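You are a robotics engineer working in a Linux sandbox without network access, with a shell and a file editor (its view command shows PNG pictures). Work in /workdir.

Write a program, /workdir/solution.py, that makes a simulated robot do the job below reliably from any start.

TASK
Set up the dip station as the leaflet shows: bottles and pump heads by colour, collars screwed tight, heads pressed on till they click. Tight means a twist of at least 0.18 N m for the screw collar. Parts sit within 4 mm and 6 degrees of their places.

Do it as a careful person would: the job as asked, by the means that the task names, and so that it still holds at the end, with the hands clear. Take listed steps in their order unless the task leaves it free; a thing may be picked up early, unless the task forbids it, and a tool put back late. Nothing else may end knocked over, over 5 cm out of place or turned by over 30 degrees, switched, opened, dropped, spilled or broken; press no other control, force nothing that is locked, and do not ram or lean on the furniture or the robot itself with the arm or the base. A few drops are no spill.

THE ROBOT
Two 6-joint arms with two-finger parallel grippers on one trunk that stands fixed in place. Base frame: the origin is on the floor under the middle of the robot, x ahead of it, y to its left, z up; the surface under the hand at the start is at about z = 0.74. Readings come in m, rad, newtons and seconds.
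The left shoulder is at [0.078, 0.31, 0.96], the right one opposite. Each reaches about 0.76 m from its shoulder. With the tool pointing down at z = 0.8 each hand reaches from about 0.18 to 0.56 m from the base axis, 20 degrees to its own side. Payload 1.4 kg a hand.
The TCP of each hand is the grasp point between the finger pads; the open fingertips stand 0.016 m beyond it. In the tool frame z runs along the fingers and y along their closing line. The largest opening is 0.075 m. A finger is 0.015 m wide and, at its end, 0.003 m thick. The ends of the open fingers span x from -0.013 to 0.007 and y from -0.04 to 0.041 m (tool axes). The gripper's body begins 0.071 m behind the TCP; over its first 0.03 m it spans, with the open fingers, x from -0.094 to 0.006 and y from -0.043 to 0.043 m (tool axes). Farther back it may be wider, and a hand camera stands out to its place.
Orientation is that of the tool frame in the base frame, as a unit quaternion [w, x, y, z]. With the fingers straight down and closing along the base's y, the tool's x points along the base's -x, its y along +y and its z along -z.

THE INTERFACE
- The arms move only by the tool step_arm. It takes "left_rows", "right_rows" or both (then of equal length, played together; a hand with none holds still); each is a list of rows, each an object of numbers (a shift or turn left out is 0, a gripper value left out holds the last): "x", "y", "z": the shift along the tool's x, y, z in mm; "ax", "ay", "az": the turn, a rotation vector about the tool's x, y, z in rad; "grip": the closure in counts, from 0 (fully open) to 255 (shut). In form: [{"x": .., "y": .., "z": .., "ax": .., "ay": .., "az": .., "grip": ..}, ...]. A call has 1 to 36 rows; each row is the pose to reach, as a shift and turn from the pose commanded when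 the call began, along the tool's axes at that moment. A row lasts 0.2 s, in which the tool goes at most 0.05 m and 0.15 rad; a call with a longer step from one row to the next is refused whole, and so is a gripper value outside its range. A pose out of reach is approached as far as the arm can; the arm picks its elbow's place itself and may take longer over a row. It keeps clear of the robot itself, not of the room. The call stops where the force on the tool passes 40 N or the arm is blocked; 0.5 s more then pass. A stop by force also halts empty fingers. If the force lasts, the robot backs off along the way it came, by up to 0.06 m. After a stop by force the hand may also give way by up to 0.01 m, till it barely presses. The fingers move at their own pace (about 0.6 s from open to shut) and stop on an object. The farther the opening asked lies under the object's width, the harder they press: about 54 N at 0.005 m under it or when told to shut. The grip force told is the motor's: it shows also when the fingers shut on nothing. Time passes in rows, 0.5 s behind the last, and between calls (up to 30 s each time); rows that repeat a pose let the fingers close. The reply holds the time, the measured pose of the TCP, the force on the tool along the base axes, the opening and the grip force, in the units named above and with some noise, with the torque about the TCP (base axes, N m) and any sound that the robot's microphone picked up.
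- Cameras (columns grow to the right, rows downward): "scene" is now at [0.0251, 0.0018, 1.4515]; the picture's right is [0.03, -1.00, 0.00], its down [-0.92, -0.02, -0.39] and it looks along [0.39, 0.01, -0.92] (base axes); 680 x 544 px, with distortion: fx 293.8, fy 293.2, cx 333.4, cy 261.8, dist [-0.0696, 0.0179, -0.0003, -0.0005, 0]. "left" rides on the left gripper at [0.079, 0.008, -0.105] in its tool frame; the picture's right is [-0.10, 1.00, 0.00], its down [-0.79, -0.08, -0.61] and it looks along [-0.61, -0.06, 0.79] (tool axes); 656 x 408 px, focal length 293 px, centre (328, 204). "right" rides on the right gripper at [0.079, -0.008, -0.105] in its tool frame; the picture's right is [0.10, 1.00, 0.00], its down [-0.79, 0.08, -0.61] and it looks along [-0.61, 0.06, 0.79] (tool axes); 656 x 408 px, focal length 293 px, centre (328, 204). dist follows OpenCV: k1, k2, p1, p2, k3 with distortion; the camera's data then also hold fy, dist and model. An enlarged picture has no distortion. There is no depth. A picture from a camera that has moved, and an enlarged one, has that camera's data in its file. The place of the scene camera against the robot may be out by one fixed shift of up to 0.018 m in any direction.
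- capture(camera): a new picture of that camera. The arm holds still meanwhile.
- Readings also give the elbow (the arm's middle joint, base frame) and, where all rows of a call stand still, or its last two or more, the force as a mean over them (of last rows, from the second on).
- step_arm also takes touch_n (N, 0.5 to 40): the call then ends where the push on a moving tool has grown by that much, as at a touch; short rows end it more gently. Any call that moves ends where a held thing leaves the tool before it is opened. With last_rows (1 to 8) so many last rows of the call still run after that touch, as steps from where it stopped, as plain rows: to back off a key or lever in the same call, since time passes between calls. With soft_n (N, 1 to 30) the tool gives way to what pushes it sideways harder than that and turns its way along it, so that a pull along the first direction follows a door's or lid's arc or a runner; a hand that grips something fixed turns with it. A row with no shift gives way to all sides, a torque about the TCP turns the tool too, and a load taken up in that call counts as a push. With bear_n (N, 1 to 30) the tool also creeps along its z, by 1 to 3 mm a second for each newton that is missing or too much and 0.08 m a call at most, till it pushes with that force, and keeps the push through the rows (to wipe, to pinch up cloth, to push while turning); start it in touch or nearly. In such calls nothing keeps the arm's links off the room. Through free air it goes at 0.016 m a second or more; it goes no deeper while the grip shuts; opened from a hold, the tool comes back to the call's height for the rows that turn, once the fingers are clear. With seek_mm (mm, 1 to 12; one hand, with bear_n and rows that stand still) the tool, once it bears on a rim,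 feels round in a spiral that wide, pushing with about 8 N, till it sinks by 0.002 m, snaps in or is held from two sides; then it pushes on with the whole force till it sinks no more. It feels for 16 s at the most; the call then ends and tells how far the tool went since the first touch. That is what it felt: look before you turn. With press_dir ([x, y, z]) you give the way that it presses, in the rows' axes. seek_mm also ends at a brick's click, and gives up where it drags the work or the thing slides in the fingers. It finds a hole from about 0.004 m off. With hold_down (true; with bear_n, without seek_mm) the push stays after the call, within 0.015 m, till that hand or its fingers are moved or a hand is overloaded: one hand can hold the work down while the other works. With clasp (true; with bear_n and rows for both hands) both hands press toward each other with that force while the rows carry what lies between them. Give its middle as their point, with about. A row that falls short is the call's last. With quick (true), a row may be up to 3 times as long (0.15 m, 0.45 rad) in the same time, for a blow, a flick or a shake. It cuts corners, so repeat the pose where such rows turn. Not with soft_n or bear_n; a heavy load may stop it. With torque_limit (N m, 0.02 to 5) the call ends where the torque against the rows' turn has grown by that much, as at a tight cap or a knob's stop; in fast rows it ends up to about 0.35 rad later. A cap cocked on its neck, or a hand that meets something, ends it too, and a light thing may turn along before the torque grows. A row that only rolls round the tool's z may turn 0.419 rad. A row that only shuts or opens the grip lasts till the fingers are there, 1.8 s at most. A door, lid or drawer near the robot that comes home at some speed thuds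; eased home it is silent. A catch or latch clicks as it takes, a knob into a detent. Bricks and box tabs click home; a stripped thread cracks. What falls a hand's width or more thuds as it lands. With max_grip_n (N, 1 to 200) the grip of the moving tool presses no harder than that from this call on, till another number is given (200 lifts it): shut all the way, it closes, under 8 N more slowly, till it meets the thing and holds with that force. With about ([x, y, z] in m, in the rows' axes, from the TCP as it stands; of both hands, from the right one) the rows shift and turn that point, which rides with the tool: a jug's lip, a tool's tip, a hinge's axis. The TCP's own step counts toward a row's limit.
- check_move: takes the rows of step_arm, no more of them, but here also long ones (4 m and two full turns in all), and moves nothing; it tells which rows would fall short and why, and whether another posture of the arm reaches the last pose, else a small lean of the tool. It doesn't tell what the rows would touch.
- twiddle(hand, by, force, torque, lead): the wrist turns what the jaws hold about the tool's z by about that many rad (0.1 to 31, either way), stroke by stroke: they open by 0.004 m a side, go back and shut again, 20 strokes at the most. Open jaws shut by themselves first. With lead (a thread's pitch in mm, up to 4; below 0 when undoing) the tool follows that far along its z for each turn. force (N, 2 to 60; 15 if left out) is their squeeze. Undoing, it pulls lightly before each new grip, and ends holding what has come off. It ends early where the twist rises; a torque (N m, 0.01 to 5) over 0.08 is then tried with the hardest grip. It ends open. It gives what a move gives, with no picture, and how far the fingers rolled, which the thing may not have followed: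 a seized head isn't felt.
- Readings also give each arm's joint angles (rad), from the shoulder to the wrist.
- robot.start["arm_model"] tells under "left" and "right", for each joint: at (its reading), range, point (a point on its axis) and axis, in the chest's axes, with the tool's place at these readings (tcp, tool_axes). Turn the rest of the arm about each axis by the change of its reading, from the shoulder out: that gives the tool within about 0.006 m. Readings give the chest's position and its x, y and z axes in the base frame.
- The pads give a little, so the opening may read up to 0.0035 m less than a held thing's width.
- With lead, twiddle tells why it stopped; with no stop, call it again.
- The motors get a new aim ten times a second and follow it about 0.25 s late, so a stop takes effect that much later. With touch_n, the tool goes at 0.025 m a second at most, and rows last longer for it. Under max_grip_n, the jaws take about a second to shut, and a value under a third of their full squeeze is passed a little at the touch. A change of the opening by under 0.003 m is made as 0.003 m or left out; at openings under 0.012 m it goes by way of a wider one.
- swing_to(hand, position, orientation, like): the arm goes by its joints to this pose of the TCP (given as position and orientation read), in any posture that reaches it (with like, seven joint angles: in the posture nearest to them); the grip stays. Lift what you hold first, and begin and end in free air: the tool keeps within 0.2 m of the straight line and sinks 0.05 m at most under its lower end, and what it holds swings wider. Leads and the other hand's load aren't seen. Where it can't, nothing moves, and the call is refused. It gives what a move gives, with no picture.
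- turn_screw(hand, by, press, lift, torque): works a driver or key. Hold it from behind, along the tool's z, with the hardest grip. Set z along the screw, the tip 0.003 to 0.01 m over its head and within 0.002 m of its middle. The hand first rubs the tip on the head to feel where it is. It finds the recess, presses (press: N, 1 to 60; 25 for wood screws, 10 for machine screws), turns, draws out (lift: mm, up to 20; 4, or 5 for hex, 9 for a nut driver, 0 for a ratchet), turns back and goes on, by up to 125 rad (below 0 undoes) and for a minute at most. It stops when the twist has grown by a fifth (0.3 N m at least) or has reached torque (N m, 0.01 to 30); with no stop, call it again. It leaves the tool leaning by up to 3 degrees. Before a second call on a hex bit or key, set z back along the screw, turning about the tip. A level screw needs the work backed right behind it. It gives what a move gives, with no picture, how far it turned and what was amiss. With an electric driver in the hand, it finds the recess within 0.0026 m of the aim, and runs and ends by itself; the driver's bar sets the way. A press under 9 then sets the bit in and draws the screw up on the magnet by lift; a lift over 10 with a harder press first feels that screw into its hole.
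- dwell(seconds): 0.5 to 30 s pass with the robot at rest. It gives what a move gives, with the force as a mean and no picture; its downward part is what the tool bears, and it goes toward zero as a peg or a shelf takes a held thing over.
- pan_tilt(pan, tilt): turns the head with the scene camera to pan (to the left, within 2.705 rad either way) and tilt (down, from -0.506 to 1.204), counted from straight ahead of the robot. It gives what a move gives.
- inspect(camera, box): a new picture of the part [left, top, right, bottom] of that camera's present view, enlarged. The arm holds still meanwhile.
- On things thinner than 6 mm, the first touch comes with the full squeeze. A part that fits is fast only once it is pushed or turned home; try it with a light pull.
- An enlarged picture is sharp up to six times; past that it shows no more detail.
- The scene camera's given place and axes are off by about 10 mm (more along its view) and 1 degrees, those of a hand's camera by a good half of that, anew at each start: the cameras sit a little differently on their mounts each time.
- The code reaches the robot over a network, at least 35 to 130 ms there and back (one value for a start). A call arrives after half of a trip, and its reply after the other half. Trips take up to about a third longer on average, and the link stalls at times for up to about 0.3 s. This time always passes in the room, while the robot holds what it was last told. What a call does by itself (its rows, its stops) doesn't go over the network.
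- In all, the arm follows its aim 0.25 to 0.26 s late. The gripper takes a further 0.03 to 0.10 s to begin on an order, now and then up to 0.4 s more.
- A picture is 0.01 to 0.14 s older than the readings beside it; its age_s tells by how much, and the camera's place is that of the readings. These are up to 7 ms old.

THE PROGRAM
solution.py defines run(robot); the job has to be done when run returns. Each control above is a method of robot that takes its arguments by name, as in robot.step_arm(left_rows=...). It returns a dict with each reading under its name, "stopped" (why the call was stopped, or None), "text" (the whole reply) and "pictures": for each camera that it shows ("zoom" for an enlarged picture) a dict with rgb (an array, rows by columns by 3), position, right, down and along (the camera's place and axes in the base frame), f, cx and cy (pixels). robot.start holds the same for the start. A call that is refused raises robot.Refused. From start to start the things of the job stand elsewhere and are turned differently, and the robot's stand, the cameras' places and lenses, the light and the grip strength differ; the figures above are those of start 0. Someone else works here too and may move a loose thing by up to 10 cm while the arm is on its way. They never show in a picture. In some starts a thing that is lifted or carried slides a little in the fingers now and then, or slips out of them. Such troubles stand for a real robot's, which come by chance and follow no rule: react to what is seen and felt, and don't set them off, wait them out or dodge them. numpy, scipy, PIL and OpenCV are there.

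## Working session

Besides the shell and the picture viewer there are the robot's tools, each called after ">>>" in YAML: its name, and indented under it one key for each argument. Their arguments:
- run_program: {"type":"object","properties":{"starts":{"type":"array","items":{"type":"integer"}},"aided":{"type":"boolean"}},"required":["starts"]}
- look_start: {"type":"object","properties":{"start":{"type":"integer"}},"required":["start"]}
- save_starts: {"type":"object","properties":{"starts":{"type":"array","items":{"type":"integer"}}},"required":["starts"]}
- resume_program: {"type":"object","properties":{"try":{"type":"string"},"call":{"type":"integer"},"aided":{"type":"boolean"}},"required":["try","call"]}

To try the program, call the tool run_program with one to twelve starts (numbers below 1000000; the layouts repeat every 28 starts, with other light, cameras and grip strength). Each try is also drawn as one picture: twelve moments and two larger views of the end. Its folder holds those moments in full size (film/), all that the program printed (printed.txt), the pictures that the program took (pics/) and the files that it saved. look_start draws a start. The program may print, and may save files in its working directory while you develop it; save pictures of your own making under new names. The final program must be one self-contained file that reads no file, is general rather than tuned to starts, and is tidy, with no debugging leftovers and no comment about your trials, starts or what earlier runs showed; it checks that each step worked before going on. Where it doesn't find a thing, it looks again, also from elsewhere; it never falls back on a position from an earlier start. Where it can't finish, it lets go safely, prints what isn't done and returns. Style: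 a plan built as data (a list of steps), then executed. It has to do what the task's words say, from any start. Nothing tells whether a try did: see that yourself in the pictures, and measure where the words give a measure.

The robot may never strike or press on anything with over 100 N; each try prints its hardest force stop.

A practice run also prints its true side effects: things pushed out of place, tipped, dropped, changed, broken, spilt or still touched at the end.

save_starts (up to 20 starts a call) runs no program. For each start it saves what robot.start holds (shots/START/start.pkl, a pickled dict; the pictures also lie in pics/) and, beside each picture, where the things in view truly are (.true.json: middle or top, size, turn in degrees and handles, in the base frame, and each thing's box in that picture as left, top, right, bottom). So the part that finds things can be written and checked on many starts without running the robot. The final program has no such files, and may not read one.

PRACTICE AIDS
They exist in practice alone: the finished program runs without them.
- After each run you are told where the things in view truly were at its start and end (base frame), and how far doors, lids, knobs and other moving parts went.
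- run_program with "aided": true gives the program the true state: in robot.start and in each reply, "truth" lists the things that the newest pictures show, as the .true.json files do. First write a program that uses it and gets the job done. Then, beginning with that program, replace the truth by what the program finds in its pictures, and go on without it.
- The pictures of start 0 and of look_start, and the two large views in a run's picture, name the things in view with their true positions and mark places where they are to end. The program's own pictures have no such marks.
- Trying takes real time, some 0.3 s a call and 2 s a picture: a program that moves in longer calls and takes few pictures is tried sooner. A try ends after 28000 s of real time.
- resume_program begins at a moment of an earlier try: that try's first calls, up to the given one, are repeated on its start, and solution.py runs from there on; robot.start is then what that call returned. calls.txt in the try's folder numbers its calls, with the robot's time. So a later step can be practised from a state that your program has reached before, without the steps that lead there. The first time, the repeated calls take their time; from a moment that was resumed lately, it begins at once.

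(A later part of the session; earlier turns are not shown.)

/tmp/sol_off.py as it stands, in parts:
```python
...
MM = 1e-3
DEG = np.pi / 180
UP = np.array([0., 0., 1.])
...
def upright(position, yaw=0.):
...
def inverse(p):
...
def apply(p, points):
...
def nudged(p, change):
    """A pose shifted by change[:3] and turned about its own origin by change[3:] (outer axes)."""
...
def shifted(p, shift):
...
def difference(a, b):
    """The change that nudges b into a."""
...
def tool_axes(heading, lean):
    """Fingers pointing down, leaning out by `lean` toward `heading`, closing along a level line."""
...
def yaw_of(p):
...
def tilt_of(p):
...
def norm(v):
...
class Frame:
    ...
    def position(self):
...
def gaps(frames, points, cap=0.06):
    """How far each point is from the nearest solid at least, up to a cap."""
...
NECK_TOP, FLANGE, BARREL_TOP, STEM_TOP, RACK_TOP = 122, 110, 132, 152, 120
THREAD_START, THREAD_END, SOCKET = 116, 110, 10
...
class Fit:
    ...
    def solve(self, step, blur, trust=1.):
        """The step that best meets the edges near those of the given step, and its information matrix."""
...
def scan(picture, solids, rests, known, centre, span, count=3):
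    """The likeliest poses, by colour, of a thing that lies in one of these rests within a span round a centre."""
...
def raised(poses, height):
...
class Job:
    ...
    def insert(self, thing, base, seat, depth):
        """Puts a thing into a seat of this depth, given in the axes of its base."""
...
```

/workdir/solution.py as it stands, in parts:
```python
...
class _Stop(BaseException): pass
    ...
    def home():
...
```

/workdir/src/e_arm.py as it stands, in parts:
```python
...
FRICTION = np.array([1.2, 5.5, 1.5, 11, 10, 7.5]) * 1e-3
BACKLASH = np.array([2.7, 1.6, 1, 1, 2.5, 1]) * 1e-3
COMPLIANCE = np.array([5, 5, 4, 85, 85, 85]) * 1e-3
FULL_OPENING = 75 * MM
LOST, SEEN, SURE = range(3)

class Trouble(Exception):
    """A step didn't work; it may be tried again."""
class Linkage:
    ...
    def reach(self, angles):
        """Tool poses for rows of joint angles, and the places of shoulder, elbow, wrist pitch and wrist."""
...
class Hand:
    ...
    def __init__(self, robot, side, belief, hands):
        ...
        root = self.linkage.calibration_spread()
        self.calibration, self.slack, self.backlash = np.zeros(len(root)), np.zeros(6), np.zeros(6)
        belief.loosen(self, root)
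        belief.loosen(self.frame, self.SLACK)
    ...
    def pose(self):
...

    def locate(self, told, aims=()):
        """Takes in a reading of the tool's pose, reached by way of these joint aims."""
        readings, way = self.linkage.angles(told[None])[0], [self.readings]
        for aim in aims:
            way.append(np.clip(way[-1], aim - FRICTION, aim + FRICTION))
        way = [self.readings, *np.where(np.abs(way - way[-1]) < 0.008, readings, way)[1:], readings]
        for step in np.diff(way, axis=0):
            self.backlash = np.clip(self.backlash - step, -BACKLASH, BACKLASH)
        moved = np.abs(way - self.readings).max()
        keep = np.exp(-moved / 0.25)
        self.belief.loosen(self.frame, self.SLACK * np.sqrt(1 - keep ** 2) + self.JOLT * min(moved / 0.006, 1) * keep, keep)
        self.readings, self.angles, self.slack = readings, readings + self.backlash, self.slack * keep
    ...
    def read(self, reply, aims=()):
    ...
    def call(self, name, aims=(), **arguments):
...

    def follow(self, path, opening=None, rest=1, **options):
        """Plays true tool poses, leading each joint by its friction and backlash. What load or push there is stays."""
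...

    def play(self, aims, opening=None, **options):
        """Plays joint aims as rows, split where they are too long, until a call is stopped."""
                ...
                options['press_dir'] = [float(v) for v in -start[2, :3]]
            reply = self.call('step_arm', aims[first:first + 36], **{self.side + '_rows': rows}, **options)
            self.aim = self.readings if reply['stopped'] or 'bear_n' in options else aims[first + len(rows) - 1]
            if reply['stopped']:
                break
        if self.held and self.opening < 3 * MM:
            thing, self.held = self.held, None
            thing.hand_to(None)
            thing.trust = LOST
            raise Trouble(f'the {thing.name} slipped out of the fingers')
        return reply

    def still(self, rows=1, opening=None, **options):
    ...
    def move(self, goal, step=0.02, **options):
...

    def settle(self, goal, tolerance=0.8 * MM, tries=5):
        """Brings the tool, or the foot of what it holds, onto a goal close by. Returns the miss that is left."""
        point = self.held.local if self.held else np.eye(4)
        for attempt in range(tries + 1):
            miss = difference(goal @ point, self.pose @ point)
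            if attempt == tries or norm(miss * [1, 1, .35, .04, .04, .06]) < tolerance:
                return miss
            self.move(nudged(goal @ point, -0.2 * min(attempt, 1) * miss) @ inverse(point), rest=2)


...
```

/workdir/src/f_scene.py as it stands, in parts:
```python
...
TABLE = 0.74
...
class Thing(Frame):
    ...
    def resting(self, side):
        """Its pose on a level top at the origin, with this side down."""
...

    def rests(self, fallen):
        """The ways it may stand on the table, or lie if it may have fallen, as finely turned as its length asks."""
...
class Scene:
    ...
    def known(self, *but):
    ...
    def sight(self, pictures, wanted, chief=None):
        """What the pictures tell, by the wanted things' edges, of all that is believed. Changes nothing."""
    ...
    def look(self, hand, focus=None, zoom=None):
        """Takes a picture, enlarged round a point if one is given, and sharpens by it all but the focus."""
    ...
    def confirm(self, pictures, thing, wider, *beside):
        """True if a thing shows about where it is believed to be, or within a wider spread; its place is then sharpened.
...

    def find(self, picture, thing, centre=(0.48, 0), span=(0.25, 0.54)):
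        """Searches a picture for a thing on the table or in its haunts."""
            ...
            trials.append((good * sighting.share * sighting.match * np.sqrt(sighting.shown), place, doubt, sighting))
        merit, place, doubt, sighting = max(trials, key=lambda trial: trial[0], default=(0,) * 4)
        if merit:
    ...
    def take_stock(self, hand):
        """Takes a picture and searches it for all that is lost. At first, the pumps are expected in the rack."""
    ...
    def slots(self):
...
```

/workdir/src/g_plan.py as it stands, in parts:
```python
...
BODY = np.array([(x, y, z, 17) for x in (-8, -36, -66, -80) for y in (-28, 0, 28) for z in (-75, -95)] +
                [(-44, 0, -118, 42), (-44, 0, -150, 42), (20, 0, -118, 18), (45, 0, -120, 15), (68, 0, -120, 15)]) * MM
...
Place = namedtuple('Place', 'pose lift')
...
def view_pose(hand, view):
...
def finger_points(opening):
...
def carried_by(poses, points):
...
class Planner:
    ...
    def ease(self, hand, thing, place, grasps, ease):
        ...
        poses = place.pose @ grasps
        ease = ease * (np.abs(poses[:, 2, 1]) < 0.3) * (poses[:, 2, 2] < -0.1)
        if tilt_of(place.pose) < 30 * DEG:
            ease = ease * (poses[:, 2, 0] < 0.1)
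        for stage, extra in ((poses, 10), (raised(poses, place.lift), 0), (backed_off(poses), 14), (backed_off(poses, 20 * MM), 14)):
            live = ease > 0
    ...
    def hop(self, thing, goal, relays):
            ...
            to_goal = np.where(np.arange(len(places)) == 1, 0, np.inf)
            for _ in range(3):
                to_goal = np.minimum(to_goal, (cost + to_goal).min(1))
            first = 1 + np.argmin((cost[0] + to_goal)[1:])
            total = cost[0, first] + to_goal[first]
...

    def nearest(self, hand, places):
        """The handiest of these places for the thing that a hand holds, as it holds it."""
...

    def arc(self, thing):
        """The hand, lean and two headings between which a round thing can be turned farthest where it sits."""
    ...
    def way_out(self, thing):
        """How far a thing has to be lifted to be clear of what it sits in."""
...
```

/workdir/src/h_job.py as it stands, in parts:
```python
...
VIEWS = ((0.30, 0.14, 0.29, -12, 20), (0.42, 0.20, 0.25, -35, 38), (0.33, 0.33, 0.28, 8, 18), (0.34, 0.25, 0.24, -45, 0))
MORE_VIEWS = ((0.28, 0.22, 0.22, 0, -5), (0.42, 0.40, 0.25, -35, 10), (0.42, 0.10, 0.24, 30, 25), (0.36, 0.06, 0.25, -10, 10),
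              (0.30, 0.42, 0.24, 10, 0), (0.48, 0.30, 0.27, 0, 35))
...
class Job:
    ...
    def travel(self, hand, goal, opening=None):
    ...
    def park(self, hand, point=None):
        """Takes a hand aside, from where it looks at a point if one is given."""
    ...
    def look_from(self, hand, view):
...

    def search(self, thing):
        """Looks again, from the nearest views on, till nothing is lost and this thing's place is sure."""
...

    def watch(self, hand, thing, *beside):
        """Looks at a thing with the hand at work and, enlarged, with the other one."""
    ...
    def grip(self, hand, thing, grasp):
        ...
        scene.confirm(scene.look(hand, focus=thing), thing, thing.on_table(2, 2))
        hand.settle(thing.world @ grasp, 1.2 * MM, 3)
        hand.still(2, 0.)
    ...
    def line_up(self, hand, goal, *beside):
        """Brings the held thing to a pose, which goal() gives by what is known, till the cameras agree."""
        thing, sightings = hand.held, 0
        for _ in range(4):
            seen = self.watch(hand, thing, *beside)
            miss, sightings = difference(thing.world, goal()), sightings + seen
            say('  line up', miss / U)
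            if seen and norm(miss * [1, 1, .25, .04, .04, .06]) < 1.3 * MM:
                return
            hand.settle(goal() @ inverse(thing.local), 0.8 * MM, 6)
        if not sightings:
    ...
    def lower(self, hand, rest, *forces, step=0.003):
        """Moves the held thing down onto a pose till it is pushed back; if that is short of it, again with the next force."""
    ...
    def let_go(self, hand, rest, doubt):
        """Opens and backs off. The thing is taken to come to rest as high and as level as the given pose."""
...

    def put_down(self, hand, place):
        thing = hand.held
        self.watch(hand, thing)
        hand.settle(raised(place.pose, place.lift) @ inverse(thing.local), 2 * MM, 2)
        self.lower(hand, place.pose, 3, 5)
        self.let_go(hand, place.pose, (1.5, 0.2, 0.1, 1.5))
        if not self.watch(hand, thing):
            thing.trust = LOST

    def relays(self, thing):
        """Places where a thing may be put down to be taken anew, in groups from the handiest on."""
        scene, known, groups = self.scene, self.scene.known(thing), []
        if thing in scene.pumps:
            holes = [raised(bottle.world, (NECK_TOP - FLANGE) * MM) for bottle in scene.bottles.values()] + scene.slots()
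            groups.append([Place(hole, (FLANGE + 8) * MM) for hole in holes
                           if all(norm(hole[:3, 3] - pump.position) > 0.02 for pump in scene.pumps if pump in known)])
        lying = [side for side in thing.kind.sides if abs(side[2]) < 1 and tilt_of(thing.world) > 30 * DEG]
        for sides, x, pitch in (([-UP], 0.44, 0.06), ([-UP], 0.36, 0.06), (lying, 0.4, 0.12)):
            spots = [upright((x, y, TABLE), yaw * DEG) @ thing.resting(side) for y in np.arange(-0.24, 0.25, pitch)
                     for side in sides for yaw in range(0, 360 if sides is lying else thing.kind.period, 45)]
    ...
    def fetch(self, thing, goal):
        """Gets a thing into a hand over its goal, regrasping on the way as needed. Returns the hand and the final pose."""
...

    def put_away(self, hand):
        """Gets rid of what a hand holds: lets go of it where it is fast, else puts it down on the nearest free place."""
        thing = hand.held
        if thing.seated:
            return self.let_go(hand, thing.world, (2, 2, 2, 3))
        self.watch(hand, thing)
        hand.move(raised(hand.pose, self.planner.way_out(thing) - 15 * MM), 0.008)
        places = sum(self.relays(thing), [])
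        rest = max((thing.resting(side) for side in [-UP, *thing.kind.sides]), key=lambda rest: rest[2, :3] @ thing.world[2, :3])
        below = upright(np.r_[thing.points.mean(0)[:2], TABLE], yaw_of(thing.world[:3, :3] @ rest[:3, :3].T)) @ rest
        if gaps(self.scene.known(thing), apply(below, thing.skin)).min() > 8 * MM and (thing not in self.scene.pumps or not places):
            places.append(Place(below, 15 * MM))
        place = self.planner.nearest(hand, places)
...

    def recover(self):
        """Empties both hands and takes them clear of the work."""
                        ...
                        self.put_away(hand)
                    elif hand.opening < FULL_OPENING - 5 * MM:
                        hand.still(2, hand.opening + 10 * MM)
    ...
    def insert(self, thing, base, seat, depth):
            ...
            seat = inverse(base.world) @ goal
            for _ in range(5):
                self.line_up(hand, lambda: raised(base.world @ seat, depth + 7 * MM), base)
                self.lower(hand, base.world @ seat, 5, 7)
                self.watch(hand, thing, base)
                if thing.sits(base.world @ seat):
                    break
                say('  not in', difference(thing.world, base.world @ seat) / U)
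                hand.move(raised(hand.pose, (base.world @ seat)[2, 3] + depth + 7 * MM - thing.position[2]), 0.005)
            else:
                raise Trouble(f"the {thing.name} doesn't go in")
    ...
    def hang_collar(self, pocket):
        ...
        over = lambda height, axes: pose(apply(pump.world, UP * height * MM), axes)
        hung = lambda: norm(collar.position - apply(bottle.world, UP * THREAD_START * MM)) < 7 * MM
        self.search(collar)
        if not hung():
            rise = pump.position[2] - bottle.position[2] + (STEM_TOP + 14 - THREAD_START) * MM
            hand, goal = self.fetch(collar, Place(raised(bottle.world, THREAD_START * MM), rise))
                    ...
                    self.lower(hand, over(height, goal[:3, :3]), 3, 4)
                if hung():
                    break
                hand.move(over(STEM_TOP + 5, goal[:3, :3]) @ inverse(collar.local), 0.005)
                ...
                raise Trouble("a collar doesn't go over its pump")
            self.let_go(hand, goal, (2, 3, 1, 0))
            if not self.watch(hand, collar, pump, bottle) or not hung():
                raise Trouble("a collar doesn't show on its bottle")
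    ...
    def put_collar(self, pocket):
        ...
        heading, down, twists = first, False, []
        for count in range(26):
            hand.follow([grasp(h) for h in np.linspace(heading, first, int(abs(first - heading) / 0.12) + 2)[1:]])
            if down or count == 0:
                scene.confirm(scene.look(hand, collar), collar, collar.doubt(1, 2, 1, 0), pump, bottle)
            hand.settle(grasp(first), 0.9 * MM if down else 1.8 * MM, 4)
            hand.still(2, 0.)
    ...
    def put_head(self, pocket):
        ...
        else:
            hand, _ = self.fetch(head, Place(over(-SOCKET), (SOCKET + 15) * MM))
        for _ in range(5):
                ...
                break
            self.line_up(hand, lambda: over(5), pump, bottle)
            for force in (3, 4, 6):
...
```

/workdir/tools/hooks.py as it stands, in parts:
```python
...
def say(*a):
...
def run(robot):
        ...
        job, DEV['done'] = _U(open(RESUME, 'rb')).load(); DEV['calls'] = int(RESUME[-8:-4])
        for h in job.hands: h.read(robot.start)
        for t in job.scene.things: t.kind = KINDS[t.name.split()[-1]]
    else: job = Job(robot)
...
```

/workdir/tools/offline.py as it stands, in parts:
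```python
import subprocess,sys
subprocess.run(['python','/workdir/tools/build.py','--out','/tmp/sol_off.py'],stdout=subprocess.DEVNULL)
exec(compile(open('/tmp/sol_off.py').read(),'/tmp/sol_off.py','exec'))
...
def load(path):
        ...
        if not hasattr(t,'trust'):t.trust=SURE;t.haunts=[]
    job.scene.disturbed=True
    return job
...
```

```bash
cd /workdir; cp -r src /tmp/src_037; cat tools/ed.py; cat > /tmp/e1.py <<'E'
import sys;sys.path.insert(0,'/workdir/tools')
from ed import *
f='/workdir/src/e_arm.py'
s=open(f).read()
def rep(a,b):
    global s
    assert s.count(a)==1,(s.count(a),a)
    s=s.replace(a,b)
rep("""COMPLIANCE = np.array([5, 5, 4, 85, 85, 85]) * 1e-3
""","""COMPLIANCE = np.array([5, 5, 4, 85, 85, 85]) * 1e-3
RUN_UP = np.array([3, 11, 8, -17, 8, 8]) * 1e-3
""")
rep("""        self.calibration, self.slack, self.backlash = np.zeros(len(root)), np.zeros(6), np.zeros(6)
""","""        self.calibration, self.slack, self.backlash, self.drift = np.zeros(len(root)), np.zeros(6), np.zeros(6), np.zeros(6)
""")
a=s.index("    def locate(self, told, aims=()):");b=s.index("        moved = np.abs(way - self.readings).max()")
s=s[:a]+'''    def locate(self, told, aims=()):
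        """Takes in a reading of the tool's pose, reached by way of these joint aims."""
        readings, way, run = self.linkage.angles(told[None])[0], [self.readings], np.zeros(6)
        for aim in aims:
            way.append(np.clip(way[-1], aim + self.drift - FRICTION, aim + self.drift + FRICTION))
            run = np.where((way[-1] - way[-2]) * run < 0, 0, run) + way[-1] - way[-2]
        self.run = np.where(np.abs(run) > 0.008, run, run + readings - way[-1])
        way = [self.readings, *np.where(np.abs(way - way[-1]) < 0.008, readings, way)[1:], readings]
        for step in np.diff(way, axis=0):
            self.backlash = np.clip(self.backlash - step, -BACKLASH, BACKLASH)
'''+s[b:]
a=s.index("    def follow(self");b=s.index("    def play(self")
s=s[:a]+'''    def follow(self, path, opening=None, rest=1, run_up=False, **options):
        """Plays true tool poses, leading each joint by its friction and backlash. What load or push there is stays.
        With a run-up, every joint slides into the last pose, and always from the same side."""
        band, postures = FRICTION + BACKLASH, list(self.postures([nudged(p, -self.slack) for p in path]))
        postures[-1:-1] = [postures[-1] - share * RUN_UP for share in (1, 1, 0.5)] * run_up
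        self.aim, self.drift, aims, last = self.aim + self.drift, np.zeros(6), [], self.angles
        lead = np.clip((self.aim - self.angles) / band, -1, 1)
        for angles in postures:
            lead, last = np.clip(lead + (angles - last) / 0.003, -1, 1), angles
            aims.append(angles + lead * band)
        return self.play(aims + aims[-1:] * rest, opening, **options)

    def reckon(self, sliding):
        """Finds how far the aims that the joints follow have drifted from those kept here, by load and by the scatter of the
        robot's command. A joint that slides trails its aim by its friction; it also tells of those that stick."""
        low, high = (self.readings - self.aim + FRICTION * np.where(side * sliding < -0.0025, -side, side) for side in (-1, 1))
        miss = np.clip(self.drift, low, high) - self.drift
        tool = self.linkage.reach(self.readings[None])[0][0]
        scatter = self.linkage.angles(np.array([shifted(tool, shift) for shift in np.eye(3) * 0.7 * MM])) - self.readings
        covariance, telling = scatter.T @ scatter + np.diag(0.3 * FRICTION) ** 2, miss != 0
        change = covariance[:, telling] @ np.linalg.solve(covariance[telling][:, telling], miss[telling])
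        self.drift = np.clip(self.drift + change, low, high)

'''+s[b:]
a=s.index("            reply = self.call('step_arm', aims[first");b=s.index("        if self.held and self.opening < 3 * MM:")
s=s[:a]+'''            reply = self.call('step_arm', aims[first:first + 36], **{self.side + '_rows': rows}, **options)
            self.aim, stopped = aims[first + len(rows) - 1], reply['stopped'] or ''
            if "row's line" in stopped:
                way = np.vstack([np.linspace(a, b, 8) for a, b in zip(aims, aims[1:] + aims[-1:])])
                self.aim = way[norm(self.linkage.reach(way)[0][:, :3, 3] - reply[self.side + '_position']).argmin()]
            elif stopped or 'bear_n' in options:
                self.aim, self.drift = self.readings, np.zeros(6)
            self.reckon(self.run * (not stopped))
            if stopped:
                break
'''+s[b:]
rep("""            self.move(nudged(goal @ point, -0.2 * min(attempt, 1) * miss) @ inverse(point), rest=2)
""","""            self.move(goal, run_up=True)
""")
open(f,'w').write(s)
E
python /tmp/e1.py
sed -i "s/for t in job.scene.things: t.kind = KINDS\[t.name.split()\[-1\]\]/for t in job.scene.things: t.kind = KINDS[t.name.split()[-1]]/; s/for h in job.hands: h.read(robot.start)/for h in job.hands: h.drift = getattr(h, 'drift', np.zeros(6))\n        for h in job.hands: h.read(robot.start)/" tools/hooks.py
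sed -i "s/    job.scene.disturbed=True/    job.scene.disturbed=True\n    for h in job.hands:h.drift=getattr(h,'drift',np.zeros(6))/" tools/offline.py
cat > /tmp/exp.py <<'E'
def experiment(job):
    hand=job.hands[0];rng=np.random.default_rng(0)
    for q in ([.55,1.0,.47,1.38,.46,.98],[.3,.6,.95,.75,.3,.4]):
        q=np.array(q)
        hand.play([*np.linspace(hand.aim,q,14)[1:],q,q]);home=hand.pose;say('home',home[:3,3])
        for k in range(12):
            goal=nudged(home,rng.normal(size=6)*U*[2,2,2,.4,.4,.4]);n=DEV['calls']
            m=hand.settle(goal,.8*MM,6);n=DEV['calls']-n
            low=raised(goal,-9*MM);r=hand.move(low,.003,touch_n=20)
            say(n,m/U,'down',difference(hand.pose,low)/U,hand.force)
E
python tools/build.py --last 0 --exp /tmp/exp.py
```

```text
def sub(f,a,b,n=1):
    f='/workdir/'+f;s=open(f).read();assert s.count(a)>=1,(f,a);open(f,'w').write(s.replace(a,b) if n==0 else s.replace(a,b,n))
def cut(f,a,b,new):
    """replace from a up to (not including) b"""
    f='/workdir/'+f;s=open(f).read();i=s.index(a);j=s.index(b,i+1) if b else len(s);open(f,'w').write(s[:i]+new+s[j:])
1967 lines
```

>>> run_program:
  starts: [2]
  aided: true

```text
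start 2: the program ran to its end; ended at 178 s after 112 calls; force stops 0; side effects: none; picture: runs/040_start2/film.png
truly, at the start (base frame, m): drip pan middle [0.362, 0.149, 0.752], turned -72.0 degrees; red dip bottle middle [0.533, 0.301, 0.801], turned -105.0 degrees; pump middle [0.628, -0.24, 0.826], turned -90.0 degrees; yellow dip bottle middle [0.571, 0.2, 0.801], turned -102.0 degrees; pump middle [0.628, -0.3, 0.826], turned -90.0 degrees; green dip bottle middle [0.46, 0.419, 0.801], turned -87.0 degrees; pump middle [0.628, -0.36, 0.826], turned -90.0 degrees; screw collar middle [0.431, -0.076, 0.749], turned -68.0 degrees; red pump head middle [0.352, -0.194, 0.752], turned 152.0 degrees; screw collar middle [0.554, -0.251, 0.749], turned -76.0 degrees; yellow pump head middle [0.433, -0.328, 0.752], turned 175.0 degrees; screw collar middle [0.53, -0.329, 0.749], turned -89.0 degrees; green pump head middle [0.417, -0.175, 0.752], turned -176.0 degrees
truly, at the end (base frame, m): drip pan middle [0.362, 0.149, 0.752], turned -72.0 degrees; red dip bottle middle [0.533, 0.301, 0.801], turned -105.0 degrees; pump middle [0.628, -0.24, 0.826], turned -90.0 degrees; yellow dip bottle middle [0.571, 0.2, 0.801], turned -102.0 degrees; pump middle [0.628, -0.3, 0.826], turned -90.0 degrees; green dip bottle middle [0.46, 0.419, 0.801], turned -87.0 degrees; pump middle [0.628, -0.36, 0.826], turned -90.0 degrees; screw collar middle [0.431, -0.076, 0.749], turned -68.0 degrees; red pump head middle [0.352, -0.194, 0.752], turned 152.0 degrees; screw collar middle [0.554, -0.251, 0.749], turned -76.0 degrees; yellow pump head middle [0.433, -0.328, 0.752], turned 175.0 degrees; screw collar middle [0.53, -0.329, 0.749], turned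 -89.0 degrees; green pump head middle [0.417, -0.175, 0.752], turned -176.0 degrees; leaflet middle [0.763, 0.174, 0.873], turned -89.0 degrees
```

```bash
cd /workdir; cut -c1-170 runs/040_start2/log.txt
```

```text
[0 0s] STEP 0 check the left camera
[1 5s] home [0.5 0.5 0.9]
[2 7s] 0 [ 0.3 -0.3  1.3  0.  -0.2  0.1] down [-1.3 -1.  -0.1 -0.3 -0.1 -0.2] [ 3.1  2.2 -0.4]
[9 17s] 6 [ 1.9  1.6  4.3  0.7 -0.7 -0.3] down [ 0.6 -0.2  4.5  0.1 -0.4 -0.4] [4.9 2.3 1.1]
[13 23s] 3 [ 0.1  0.1  1.1  0.3 -0.1  0.1] down [-0.4  0.5  1.5  0.3 -0.3 -0. ] [3.5 3.  0.3]
[19 32s] 5 [ 0.5  0.3  1.   0.  -0.2  0. ] down [ 0.6 -1.4  0.7 -0.3 -0.2 -0.2] [3.5 2.2 0. ]
[26 43s] 6 [ 0.7 -0.6  1.  -0.  -0.4 -0.3] down [ 1.2 -0.2  0.7 -0.3 -0.2 -0.3] [3.4 2.3 0.5]
[33 54s] 6 [-0.5  1.1 -0.   0.2  0.2  0.4] down [ 1.6  1.8  3.4  0.5 -0.2 -0. ] [1.9 1.9 0. ]
[40 65s] 6 [ 0.1  0.4 -1.8  0.2 -0.1 -0.1] down [-1.3 -0.1 -0.6 -0.1 -0.  -0.1] [3.2 2.1 0. ]
[45 73s] 4 [ 0.5  0.3  0.5 -0.1 -0.4 -0.4] down [ 1.4 -1.3  0.1 -0.2 -0.1 -0.4] [ 4.2  2.8 -0.3]
[49 79s] 3 [-0.3 -0.5 -0.7 -0.2  0.2  0.3] down [ 0.1  0.1  2.9 -0.1 -0.1 -0.1] [0.3 0.4 0.3]
[53 85s] 3 [-0.2  0.2 -0.   0.2 -0.4 -0.2] down [-0.9 -1.1  1.   0.  -0.2  0.1] [2.9 2.5 0.4]
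[56 90s] 2 [ 0.1 -0.1 -0.3  0.  -0.   0.3] down [ 0.7  0.4  1.4  0.1 -0.2 -0.2] [4.  3.1 0.4]
[58 93s] 1 [ 0.  -0.4  0.6  0.2 -0.2 -0.2] down [-0.6 -0.2  1.   0.  -0.2 -0.1] [2.8 1.7 0. ]
[59 96s] home [0.6 0.4 1. ]
[64 104s] 4 [ 0.1 -0.4 -0.1 -0.3  0.3 -0.1] down [-0.4 -1.7  1.9 -0.2 -0.2 -0.5] [0.4 0.1 1.2]
[66 107s] 1 [-0.1  0.1 -1.   0.1 -0.1 -0.2] down [ 0.6 -0.2 -0.   0.1 -0.  -0.3] [ 0.7 -0.4  0.4]
[70 113s] 3 [ 0.5  0.1  0.1  0.3 -0.  -0.3] down [-0.   0.4  1.1  0.2 -0.  -0.2] [-0.6 -1.   0.6]
[73 118s] 2 [ 0.1  0.3 -0.8  0.1 -0.1 -0.2] down [ 0.7  0.4  0.1 -0.   0.   0.2] [ 0.3 -0.8  0.3]
[77 124s] 3 [ 0.4  0.1 -1.1  0.  -0.   0.1] down [-0.7 -2.  -0.4 -0.1  0.2 -0.3] [ 0.7 -0.2  1.4]
[82 132s] 4 [ 0.5 -0.4 -1.1 -0.1 -0.1 -0. ] down [ 0.1 -0.2 -0.   0.1  0.1 -0.1] [-0.5  0.3  0.9]
[89 143s] 6 [ 2.2  0.5  0.2 -0.2 -0.  -0.1] down [ 0.5  0.6  0.3  0.1  0.  -0. ] [ 0.3 -0.1  1.6]
[94 151s] 4 [-0.4 -0.1  0.4  0.  -0.2  0.2] down [ 0.2 -0.2  0.7 -0.1  0.2 -0.3] [ 1.6 -0.1 -0.9]
[101 162s] 6 [ 0.  -0.3 -0.2 -0.1  0.1  0.2] down [ 0.1  0.2 -1.5 -0.   0.3 -0.3] [-2.6 -0.6 -0.7]
[105 168s] 3 [ 0.6  0.1  0.3  0.1 -0.1 -0.1] down [-1.7 -0.5 -2.7 -0.1  0.3 -0.1] [1.7 0.6 0.7]
[109 174s] 3 [ 0.3  0.3 -1.2 -0.1 -0.  -0.1] down [-0.2 -0.7 -1.   0.  -0.  -0. ] [ 0.  -0.1  0.7]
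[112 178s] 2 [-0.1 -0.2 -0.3  0.2 -0.2 -0.4] down [ 0.3  0.8  0.8 -0.1  0.  -0.2] [0.5 0.  0.5]
[112 178s] END
```

```bash
cd /workdir; n=$(grep -n "left the tool\|slipped" runs/037_start3/log.txt | tail -1 | cut -d: -f1); sed -n "$((n-8)),$((n+34))p" runs/037_start3/log.txt | cut -c1-165; cat runs/037_start3/printed.txt | head -20
```

```text
[211 318s]   line up [ 1.8 -1.4  9.8 -0.6  0.3 -0. ]
[216 322s]   look left zoom 0.88 473 [ 1.1 -0.2  0.2  0.  -0.1 -0. ]  0.2s
[216 322s]   confirm pump True 0.74 271 w0.80 m1.00  moved [ 0.6 -0.7  0.2 -0.  -0.1 -0. ] err [0.7 0.5 1.4] yaw -0.8 tilt 1
[216 322s]   line up [ 2.4 -0.2  0.4  0.1 -0.3 -0.3]
[221 327s]   look left zoom 0.87 486 [ 1.1 -0.1  0.2  0.  -0.1  0. ]  0.2s
[221 327s]   confirm pump True 0.73 269 w0.79 m1.00  moved [ 0.4 -1.1 -1.1 -0.1  0.1 -0. ] err [ 1.7 -0.9  1.4] yaw -0.9 tilt 0
[221 327s]   line up [ 0.9 -0.7 -0.6 -0.1  0.1 -0.4]
[222 334s]    robot: right stopped in row 26 (right hand): the held thing left the tool; the commanded pose is now the measured one 
[222 334s] TROUBLE the pump slipped out of the fingers
[227 340s] STEP 8 put a pump into the middle bottle
[229 344s]   look right  0.77 822 [-0.8 -1.  -1.  -0.2  0.3 -0.1]  0.3s
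[231 346s]   look left  0.73 952 [-0.5 -1.1 -0.9  0.1  0.1  0.1]  0.3s
[233 351s]   look left  0.78 898 [-0.3 -0.6 -0.2 -0.  -0.1  0.1]  0.2s
[233 351s]   found pump 0.57 35 w0.36 m0.94 g0.88 s0.99 [ 96.4 283.8   3.7  63.9  66.6 -69.7] err [ 99.4 122.6 -84.1] yaw 7.3 tilt 0 0.9s
[233 351s] HOP pump right lean 70 True [607.5 -18.5 758.2] tilt 0>0
[235 358s]   look left  0.66 552 [ 0.2 -0.5 -0.3 -0.2  0.1  0. ]  0.2s
[237 363s]   look right  0.92 459 [ 0.6 -0.2  0.5  0.  -0.1  0.1]  0.1s
[237 363s]   confirm pump True 0.81 93 w0.60 m0.96  moved [ 0. -0. -0. -0. -0. -0.] err [ 0.5 -0.9  0.6] yaw -0.4 tilt 0
[240 366s]   look right  0.77 517 [ 0.1  0.2 -0.2 -0.   0.1 -0. ]  0.2s
[240 366s]   confirm pump True 0.60 80 w0.24 m0.62  moved [ 0. -0. -0. -0. -0.  0.] err [ 0.5 -0.9  0.5] yaw -0.4 tilt 0
[241 368s]   gripped 12.7 [-0.3 -0.3 -0.7  0.1  0.2 -0. ] [-1.5  0.   0.6]
[243 372s]   look left  0.68 554 [ 0.4  0.3  0.4 -0.  -0.1  0. ]  0.2s
[244 372s]   confirm pump True 0.70 110 w0.36 m0.76  moved [ 0.7  0.1 -0.5  0.  -0.1 -0. ] err [ 1.  -1.1  0.8] yaw -0.3 tilt 0
[247 377s]   look left zoom 0.87 209 [ 0.4 -0.1  0.4  0.   0.  -0. ]  0.1s
[247 377s]   confirm pump True 0.69 249 w0.77 m1.00  moved [-0.5 -0.9 -0.2 -0.1  0.   0. ] err [ 1.8 -1.6  1.3] yaw -0.6 tilt 0
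[247 377s]   line up [ 0.1 -0.4 10.1 -0.1  0.   0.1]
[250 379s]   look left zoom 0.84 281 [ 0.7 -0.   0.4  0.  -0.   0. ]  0.2s
[250 379s]   confirm pump True 0.69 250 w0.72 m1.00  moved [ 0.4 -0.7  0.1 -0.  -0.   0. ] err [ 1.6 -1.8  0.7] yaw -0.5 tilt 0
[250 379s]   line up [ 1.  -0.5 -0.4 -0.  -0.1  0.2]
[252 390s]    robot: right stopped in row 5 (right hand): TOUCH 
[252 390s]   lowered [ 2.7  1.7  1.5  0.2 -0.6 -0.2] [-1.8 -1.2  2.1]
[253 390s]   look right  0.94 557 [ 0.8  0.5 -0.9 -0.1 -0.1  0.1]  0.3s
[254 390s]   look left zoom 0.84 1237 [ 0.8 -0.7  0.   0.  -0.2  0. ]  0.6s
[254 390s]   confirm pump True 0.55 106 w0.40 m0.95 WIDE 0.58 111 w0.55 m0.95 moved [-2.1 -1.2 -0.2 -0.3  0.6 -0. ] err [-0.1 -0.3  0.5] yaw -0.8 tilt 0
[258 396s]   look right  0.89 465 [0.7 0.  0.3 0.  0.  0.2] ['station'] 0.2s
[259 396s]   look left zoom 0.84 1262 [ 0.6  0.1  0.3  0.  -0.1  0. ]  0.6s
[259 396s]   confirm pump True 0.74 146 w0.86 m1.00  moved [-0.2 -0.   0.3 -0.2 -0.1 -0. ] err [ 0.7 -0.3  0.4] yaw 0.2 tilt 0
[259 396s] SEATED pump [ 1.2  0.9  0.3 -0.2 -0.1  0. ]
[259 396s] STEP 9 put a pump into the right bottle
[259 396s] HOP pump right lean 60 True [ 604.1 -103.9  758. ] tilt 0>0
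[261 402s]   look right  0.91 376 [ 0.2 -1.1 -0.8  0.   0.1 -0. ]  0.1s
[261 402s]   confirm pump True 0.88 121 w0.91 m0.97  moved [ 0.  0. -0. -0.  0.  0.] err [ 0.8 -1.   0.3] yaw -0.4 tilt 0
[265 406s]   look right  0.92 397 [ 0.3  1.1 -0.1 -0.  -0.  -0.1]  0.1s
put a pump into the left bottle: the pump slipped out of the fingers
put a pump into the left bottle: no grasp takes the pump to its place
put a pump into the left bottle: no grasp takes the pump to its place
put a pump into the left bottle: no grasp takes the pump to its place
put a pump into the left bottle: no grasp takes the pump to its place
put a pump into the left bottle: no grasp takes the pump to its place
put a pump into the left bottle: no grasp takes the pump to its place
left: 8
```

```bash
cd /workdir; ls runs/037_start3/ck_* | head -14 | tr '\n' ' '; grep -h "left the tool" runs/037*/log.txt | cut -c1-60; python tools/mont.py /tmp/m.jpg 3 0.45 runs/037_start3/ov_0229_r.jpg runs/037_start3/ov_0231_l.jpg runs/037_start3/ov_0233_l.jpg
```

```text
runs/037_start3/ck_0000.pkl runs/037_start3/ck_0006.pkl runs/037_start3/ck_0012.pkl runs/037_start3/ck_0032.pkl runs/037_start3/ck_0080.pkl runs/037_start3/ck_0123.pkl runs/037_start3/ck_0160.pkl runs/037_start3/ck_0194.pkl runs/037_start3/ck_0227.pkl runs/037_start3/ck_0259.pkl runs/037_start3/ck_0286.pkl runs/037_start3/ck_0330.pkl runs/037_start3/ck_0332.pkl runs/037_start3/ck_0334.pkl [338 496s]    robot: left stopped in row 5 (left hand): the 
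[1350 1874s]    robot: right stopped in row 16 (right hand):
[222 334s]    robot: right stopped in row 26 (right hand): t
[84 130s]    robot: left stopped in row 7 (left hand): the h
[235 356s]    robot: left stopped in row 13 (left hand): the
```

View /tmp/m.jpg

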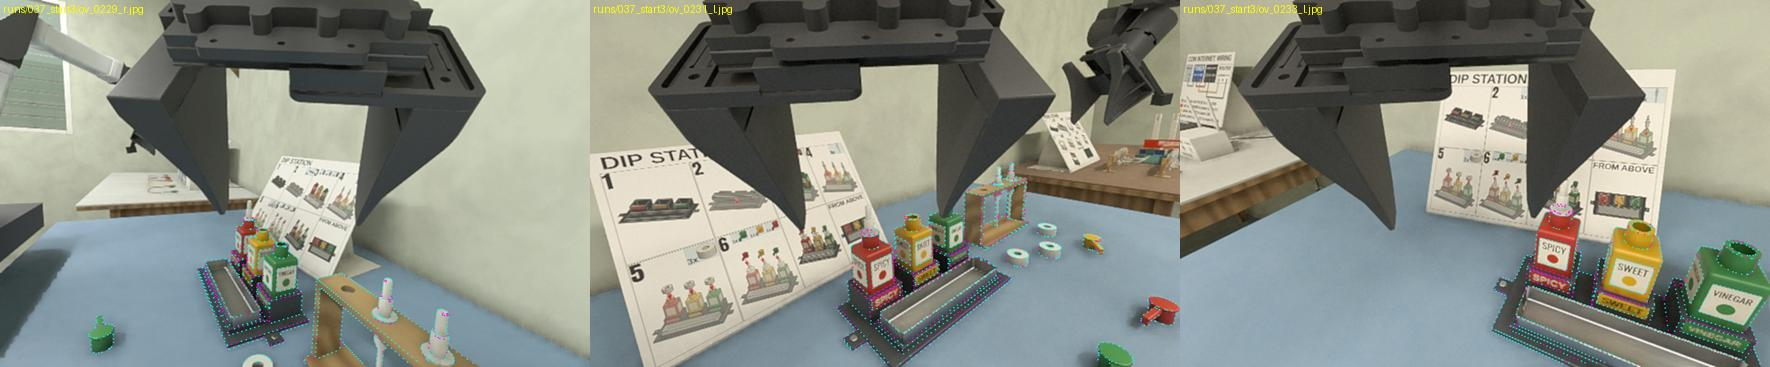

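```bash
cd /workdir; cat > /tmp/e1.py <<'E'
import sys;sys.path.insert(0,'/workdir/tools')
from ed import *
H='src/h_job.py';F='src/f_scene.py';G='src/g_plan.py';A='src/e_arm.py'
sub(A,"def settle(self, goal, tolerance=0.8 * MM, tries=5):","def settle(self, goal, tolerance, tries):")
sub(A,'''onto a goal close by. Returns the miss that is left."""
        point = self.held.local if self.held else np.eye(4)
        for attempt in range(tries + 1):
            miss = difference(goal @ point, self.pose @ point)
            if attempt == tries or norm(miss * [1, 1, .35, .04, .04, .06]) < tolerance:
                return miss
''','''onto a goal close by."""
        point = self.held.local if self.held else np.eye(4)
        for _ in range(tries):
            if norm(difference(goal @ point, self.pose @ point) * [1, 1, .35, .04, .04, .06]) < tolerance:
                break
''')
# scene: find without haunts
cut(F,"    def find(self, picture","        merit, place, doubt, sighting = max(trials",'''    def find(self, picture, thing, centre=(0.47, 0), span=(0.24, 0.54)):
        """Searches a picture for a thing on the table."""
        thing.trust, before, trials = LOST, thing.local, []
        for place in scan(picture, thing.solids, thing.rests(self.disturbed), self.known(), np.r_[centre, TABLE], span):
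            thing.local = place
            doubt = thing.on_table(9, 8)
            self.place(thing, place, doubt)
            sighting = self.sight([picture], [thing])
            there = apply(nudged(place, sighting.change[self.belief.blocks[thing]]), thing.skin)
            share, ground, shown = (0.7, 0.8, 0.8) if thing is self.pan else (0.55, 0.5, 0.55)
            good = sighting.share > share and sighting.weakest > 0.35 and sighting.count >= 15 and sighting.match > 0.7 and \\
                sighting.ground > ground and sighting.shown > shown and gaps(self.known(thing), there).min() > -3 * MM
            trials.append((good * sighting.share * sighting.match * np.sqrt(sighting.shown), place, doubt, sighting))
''')
sub(F,'''    def rests(self, fallen):''','''    def toppled(self, place):
        """Where it comes to rest on the table when it is let go in this pose."""
        rest = max((self.resting(side) for side in [-UP, *self.kind.sides]), key=lambda rest: rest[2, :3] @ place[2, :3])
        return upright(np.r_[apply(place, self.skin).mean(0)[:2], TABLE], yaw_of(place[:3, :3] @ rest[:3, :3].T)) @ rest

    def rests(self, fallen):''')
cut(H,"    def search(self, thing):","    def watch(self",'''    def visit_haunts(self, thing):
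        """Looks closely, with both cameras, at the seats that a lost thing may have fallen into."""
        scene, lost_at = self.scene, thing.world
        for haunt in [haunt for haunt in thing.haunts if norm(haunt[:2, 3] - lost_at[:2, 3]) < 0.06]:
            point = apply(haunt, UP * thing.kind.height)
            for hand in self.hands:
                self.park(hand, point)
            pictures = [picture for hand in self.hands for picture in scene.look(hand, zoom=point)]
            thing.local = haunt
            scene.place(thing, haunt, thing.doubt(1.5, 2, 1.5, 5))
            if scene.confirm(pictures, thing, thing.doubt(2, 4, 3, 20)):
                break
            thing.local, thing.trust = lost_at, LOST

    def search(self, thing):
        """Looks again till nothing is lost and this thing's place is sure: from where the hands are, then from near to far."""
        lost = lambda: [other for other in self.scene.things if not other.trust]
        for hand in self.hands:
            if lost():
                self.scene.take_stock(hand)
        for other in lost():
            self.visit_haunts(other)
        views = [(hand, view) for hand in self.hands for view in VIEWS + MORE_VIEWS]
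        while views and (lost() or thing.trust < SURE):
            distances = [norm(apply(view_pose(*view), UP * 0.27)[:2] - (lost() + [thing])[0].position[:2]) for view in views]
            self.look_from(*views.pop(np.argmin(distances)))
        if not thing.trust:
            raise Trouble(f"the {thing.name} can't be found")

''')
sub(H,'''.04, .04, .06]) < 1.3 * MM:
                return
            hand.settle(goal() @ inverse(thing.local), 0.8 * MM, 6)''','''.04, .04, .06]) < 1.4 * MM:
                return
            hand.settle(goal() @ inverse(thing.local), 1.1 * MM, 5)''')
cut(H,"    def put_down(self","    def relays(self",'''    def put_down(self, hand, place):
        thing = hand.held
        self.watch(hand, thing)
        hand.settle(raised(place.pose, place.lift) @ inverse(thing.local), 2 * MM, 2)
        self.lower(hand, place.pose, 3, 5)
        on_table = apply(place.pose, thing.skin)[:, 2].min() < TABLE + 12 * MM
        rest = thing.toppled(place.pose) if on_table else place.pose
        self.let_go(hand, rest, (1.5, 0.2, 0.1, 1.5))
        if norm(difference(rest, place.pose)[3:]) > 12 * DEG or not self.watch(hand, thing):
            thing.trust = LOST

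    def holes(self, pump):
        """The free holes in which a pump can hang."""
        scene = self.scene
        holes = [raised(bottle.world, (NECK_TOP - FLANGE) * MM) for bottle in scene.bottles.values()] + scene.slots()
        return [Place(hole, (FLANGE + 8) * MM) for hole in holes
                if all(norm(hole[:3, 3] - other.position) > 0.02 for other in scene.known(pump) if other in scene.pumps)]

''')
sub(H,'''        scene, known, groups = self.scene, self.scene.known(thing), []
        if thing in scene.pumps:
            holes = [raised(bottle.world, (NECK_TOP - FLANGE) * MM) for bottle in scene.bottles.values()] + scene.slots()
            groups.append([Place(hole, (FLANGE + 8) * MM) for hole in holes
                           if all(norm(hole[:3, 3] - pump.position) > 0.02 for pump in scene.pumps if pump in known)])
''','''        scene, known = self.scene, self.scene.known(thing)
        groups = [self.holes(thing)] if thing in scene.pumps else []
''')
cut(H,"    def put_away(self","    def recover(self",'''    def put_away(self, hand):
        """Gets rid of what a hand holds: lets go of it where it is fast, else puts it down on the handiest free place."""
        thing = hand.held
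        if thing.seated:
            return self.let_go(hand, thing.world, (2, 2, 2, 3))
        self.watch(hand, thing)
        hand.move(raised(hand.pose, self.planner.way_out(thing)), 0.008)
        place = self.planner.release(hand, 90 * DEG if thing in self.scene.pumps else 0)
        self.travel(hand, raised(place.pose, place.lift) @ inverse(thing.local))
        self.put_down(hand, place)

''')
cut(H,"            for _ in range(3):\n                try:\n                    hand.still(2)","                    elif hand.opening",'''            for tries_left in (2, 1, 0):
                try:
                    hand.still(2)
                    if hand.held and tries_left:
                        self.put_away(hand)
                    elif hand.held:
                        self.lower(hand, hand.held.toppled(hand.held.world), 4)
                        self.let_go(hand, hand.held.world, (5, 5, 5, 5))
''')
sub(H,'''            for _ in range(5):
                self.line_up(hand, lambda: raised(base.world @ seat, depth + 7 * MM), base)
                self.lower(hand, base.world @ seat, 5, 7)
                self.watch(hand, thing, base)
''','''            for _ in range(5):
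                self.line_up(hand, lambda: raised(base.world @ seat, depth + 5 * MM), base)
                self.lower(hand, base.world @ seat, 5, 7)
                miss = difference(thing.world, base.world @ seat)
                if max(2 * MM, depth - 8 * MM) < miss[2] < depth + 3 * MM and norm(miss[:2]) < 4 * MM:
                    hand.still(3, bear_n=8, seek_mm=4)
                    self.lower(hand, base.world @ seat, 6)
                self.watch(hand, thing, base)
''')
sub(H,"(base.world @ seat)[2, 3] + depth + 7 * MM - thing.position[2])","(base.world @ seat)[2, 3] + depth + 8 * MM - thing.position[2])")
cut(H,"            for _ in range(4):\n                self.line_up(hand, lambda: over(STEM_TOP + 5","            self.let_go(hand, goal, (2, 3, 1, 0))",'''            for height in (STEM_TOP + 4, BARREL_TOP - 9, BARREL_TOP - 9):
                self.line_up(hand, lambda: over(height, goal[:3, :3]), pump, bottle)
                self.lower(hand, over(THREAD_START - NECK_TOP + FLANGE, goal[:3, :3]), 3, 4)
                if collar.position[2] > over(BARREL_TOP - 5, goal[:3, :3])[2, 3]:
                    raise Trouble("a collar doesn't go over its pump")
                if hung():
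                    break
''')
sub(H,"        hung = lambda: norm(collar.position - apply(bottle.world, UP * THREAD_START * MM)) < 7 * MM","        hung = lambda slack: norm(collar.position - apply(bottle.world, UP * THREAD_START * MM)) < slack * MM")
sub(H,"        if not hung():\n            rise","        if not hung(9):\n            rise")
sub(H,"                if hung():\n","                if hung(4):\n")
sub(H,"            self.let_go(hand, goal, (2, 3, 1, 0))\n            if not self.watch(hand, collar, pump, bottle) or not hung():","            self.let_go(hand, goal, (2, 4, 2, 0))\n            if not self.watch(hand, collar, pump, bottle) or not hung(9):")
sub(H,'''            if down or count == 0:
                scene.confirm(scene.look(hand, collar), collar, collar.doubt(1, 2, 1, 0), pump, bottle)
''','''            scene.confirm(scene.look(hand, collar), collar, collar.doubt(1, 3, 1, 0), pump, bottle)
''')
sub(H,"        for count in range(26):","        for _ in range(26):")
sub(H,"hand.settle(grasp(first), 0.9 * MM if down else 1.8 * MM, 4)","hand.settle(grasp(first), 1.1 * MM if down else 1.8 * MM, 4)")
sub(H,"hand.settle(thing.world @ grasp, 1.2 * MM, 3)","hand.settle(thing.world @ grasp, 1.3 * MM, 3)")
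sub(H,"self.fetch(head, Place(over(-SOCKET), (SOCKET + 15) * MM))","self.fetch(head, Place(over(-2), 17 * MM))")
sub(H,"self.line_up(hand, lambda: over(5), pump, bottle)","self.line_up(hand, lambda: over(4), pump, bottle)")
# planner
sub(G,'''        ease = ease * (np.abs(poses[:, 2, 1]) < 0.3) * (poses[:, 2, 2] < -0.1)
        if tilt_of(place.pose) < 30 * DEG:
            ease = ease * (poses[:, 2, 0] < 0.1)
''','''        ease = ease * (np.abs(poses[:, 2, 1]) < 0.3) * (poses[:, 2, 2] < -0.1) * np.where(poses[:, 2, 0] < 0.1, 1, 0.5)
''')
cut(G,"    def nearest(self","    def arc(self",'''    def release(self, hand, tilt):
        """The handiest free place on the table for what a hand holds, as near to this tilt as the gripper's room allows."""
        thing = hand.held
        points = np.vstack([apply(thing.local, thing.skin), finger_points(thing.kind.width + 14 * MM) + UP * 2 * MM])
        spots = [(x, y, TABLE) for x in (0.34, 0.42, 0.5) for y in np.arange(-0.42, 0.43, 0.06)] + [(*hand.pose[:2, 3], TABLE)]
        leans = [pose(axes=tool_axes(0, lean * DEG)) for lean in range(-40, 71, 2)]
        for leaning in sorted(leans, key=lambda leaning: abs(tilt_of(leaning @ thing.local) - tilt)):
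            leaning = raised(leaning, -apply(leaning, points)[:, 2].min())
            if (apply(leaning, np.r_[BODY[:, :3], [hand.camera.local[:3, 3]]])[:, 2] - np.r_[BODY[:, 3], 20 * MM]).min() < 6 * MM:
                continue
            poses = np.array([upright(spot, heading * DEG) @ leaning for spot in spots for heading in range(-90, 91, 30)])
            free = gaps(self.scene.known(thing), carried_by(poses, points[::3]).reshape(-1, 3)).reshape(len(poses), -1).min(1)
            ease = self.ease(hand, thing, Place(np.eye(4), 20 * MM), poses, np.clip(free / 0.04 - 0.3, 0, 1))
            if ease.max() > 0.15:
                best = np.argmax((ease > 0) * (2 + ease - 2 * norm(poses[:, :3, 3] - hand.pose[:3, 3])))
                return Place(poses[best] @ thing.local, 20 * MM)
        raise Trouble(f'there is no place to put the {thing.name} down')

''')
E
python /tmp/e1.py && python tools/build.py && cat tools/dry.py
```

```text
1984 lines
"""kinematic dry run: ideal robot, no vision"""
exec(open('/workdir/tools/offline.py').read())
class Fake:
    def __init__(s,job):s.job=job;s.t=0;s.calls=0;s.turn={};s.verbose=False
def _dry_play(self,aims,opening=None,**o):
    F=DEV['fake'];F.t+=.2*len(aims)+.6;F.calls+=1;stopped=None;text=''
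    P=self.linkage.reach(np.array([self.aim,*aims]))[0]
    if 'torque_limit' in o:
        F.turn[0]=F.turn.get(0,0)+1
        if F.turn[0]%8==0:stopped='the torque grew'
    self.torque=np.array([0,0,.7 if sys._getframe(2).f_code.co_name=='twist_home' else 0])
    self.aim=aims[-1];self.readings=self.angles=np.clip(self.angles,self.aim-FRICTION-BACKLASH,self.aim+FRICTION+BACKLASH)
    self.frame.local=nudged(self.linkage.true_poses(self.angles[None],self.calibration)[0],self.slack)
    if 'touch_n' in o and self.held:self.frame.local=raised(self.pose,3*MM);self.aim=self.readings=self.angles=self.postures([nudged(self.pose,-self.slack)])[0]
    if opening is not None:
        if opening==0:
            t=min(F.job.scene.known(),key=lambda t:norm(apply(t.world,UP*t.kind.height)-self.pose[:3,3]));opening=t.kind.width
        self.opening=opening
        for finger,side in zip(self.fingers,(1,-1)):finger.local=pose([0,side*opening/2,0])
    return dict(stopped=stopped,text='click')
def dry(job):
    DEV['fake']=Fake(job);DEV['job']=job
    Hand.play=_dry_play;Scene.look=lambda s,*a,**k:[None];Scene.confirm=lambda s,p,t,*a,**k:setattr(t,'trust',SURE) or True;globals()['dev_collar']=lambda *a:0
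    Hand.press=lambda s,*a:dict(stopped=None,text='click')
    globals()['checkpoint']=lambda *a:None
    globals()['say']=lambda *a:print(*a) if a[0].startswith(('HOP','ARC','TROUBLE')) else None
    return DEV['fake']
```

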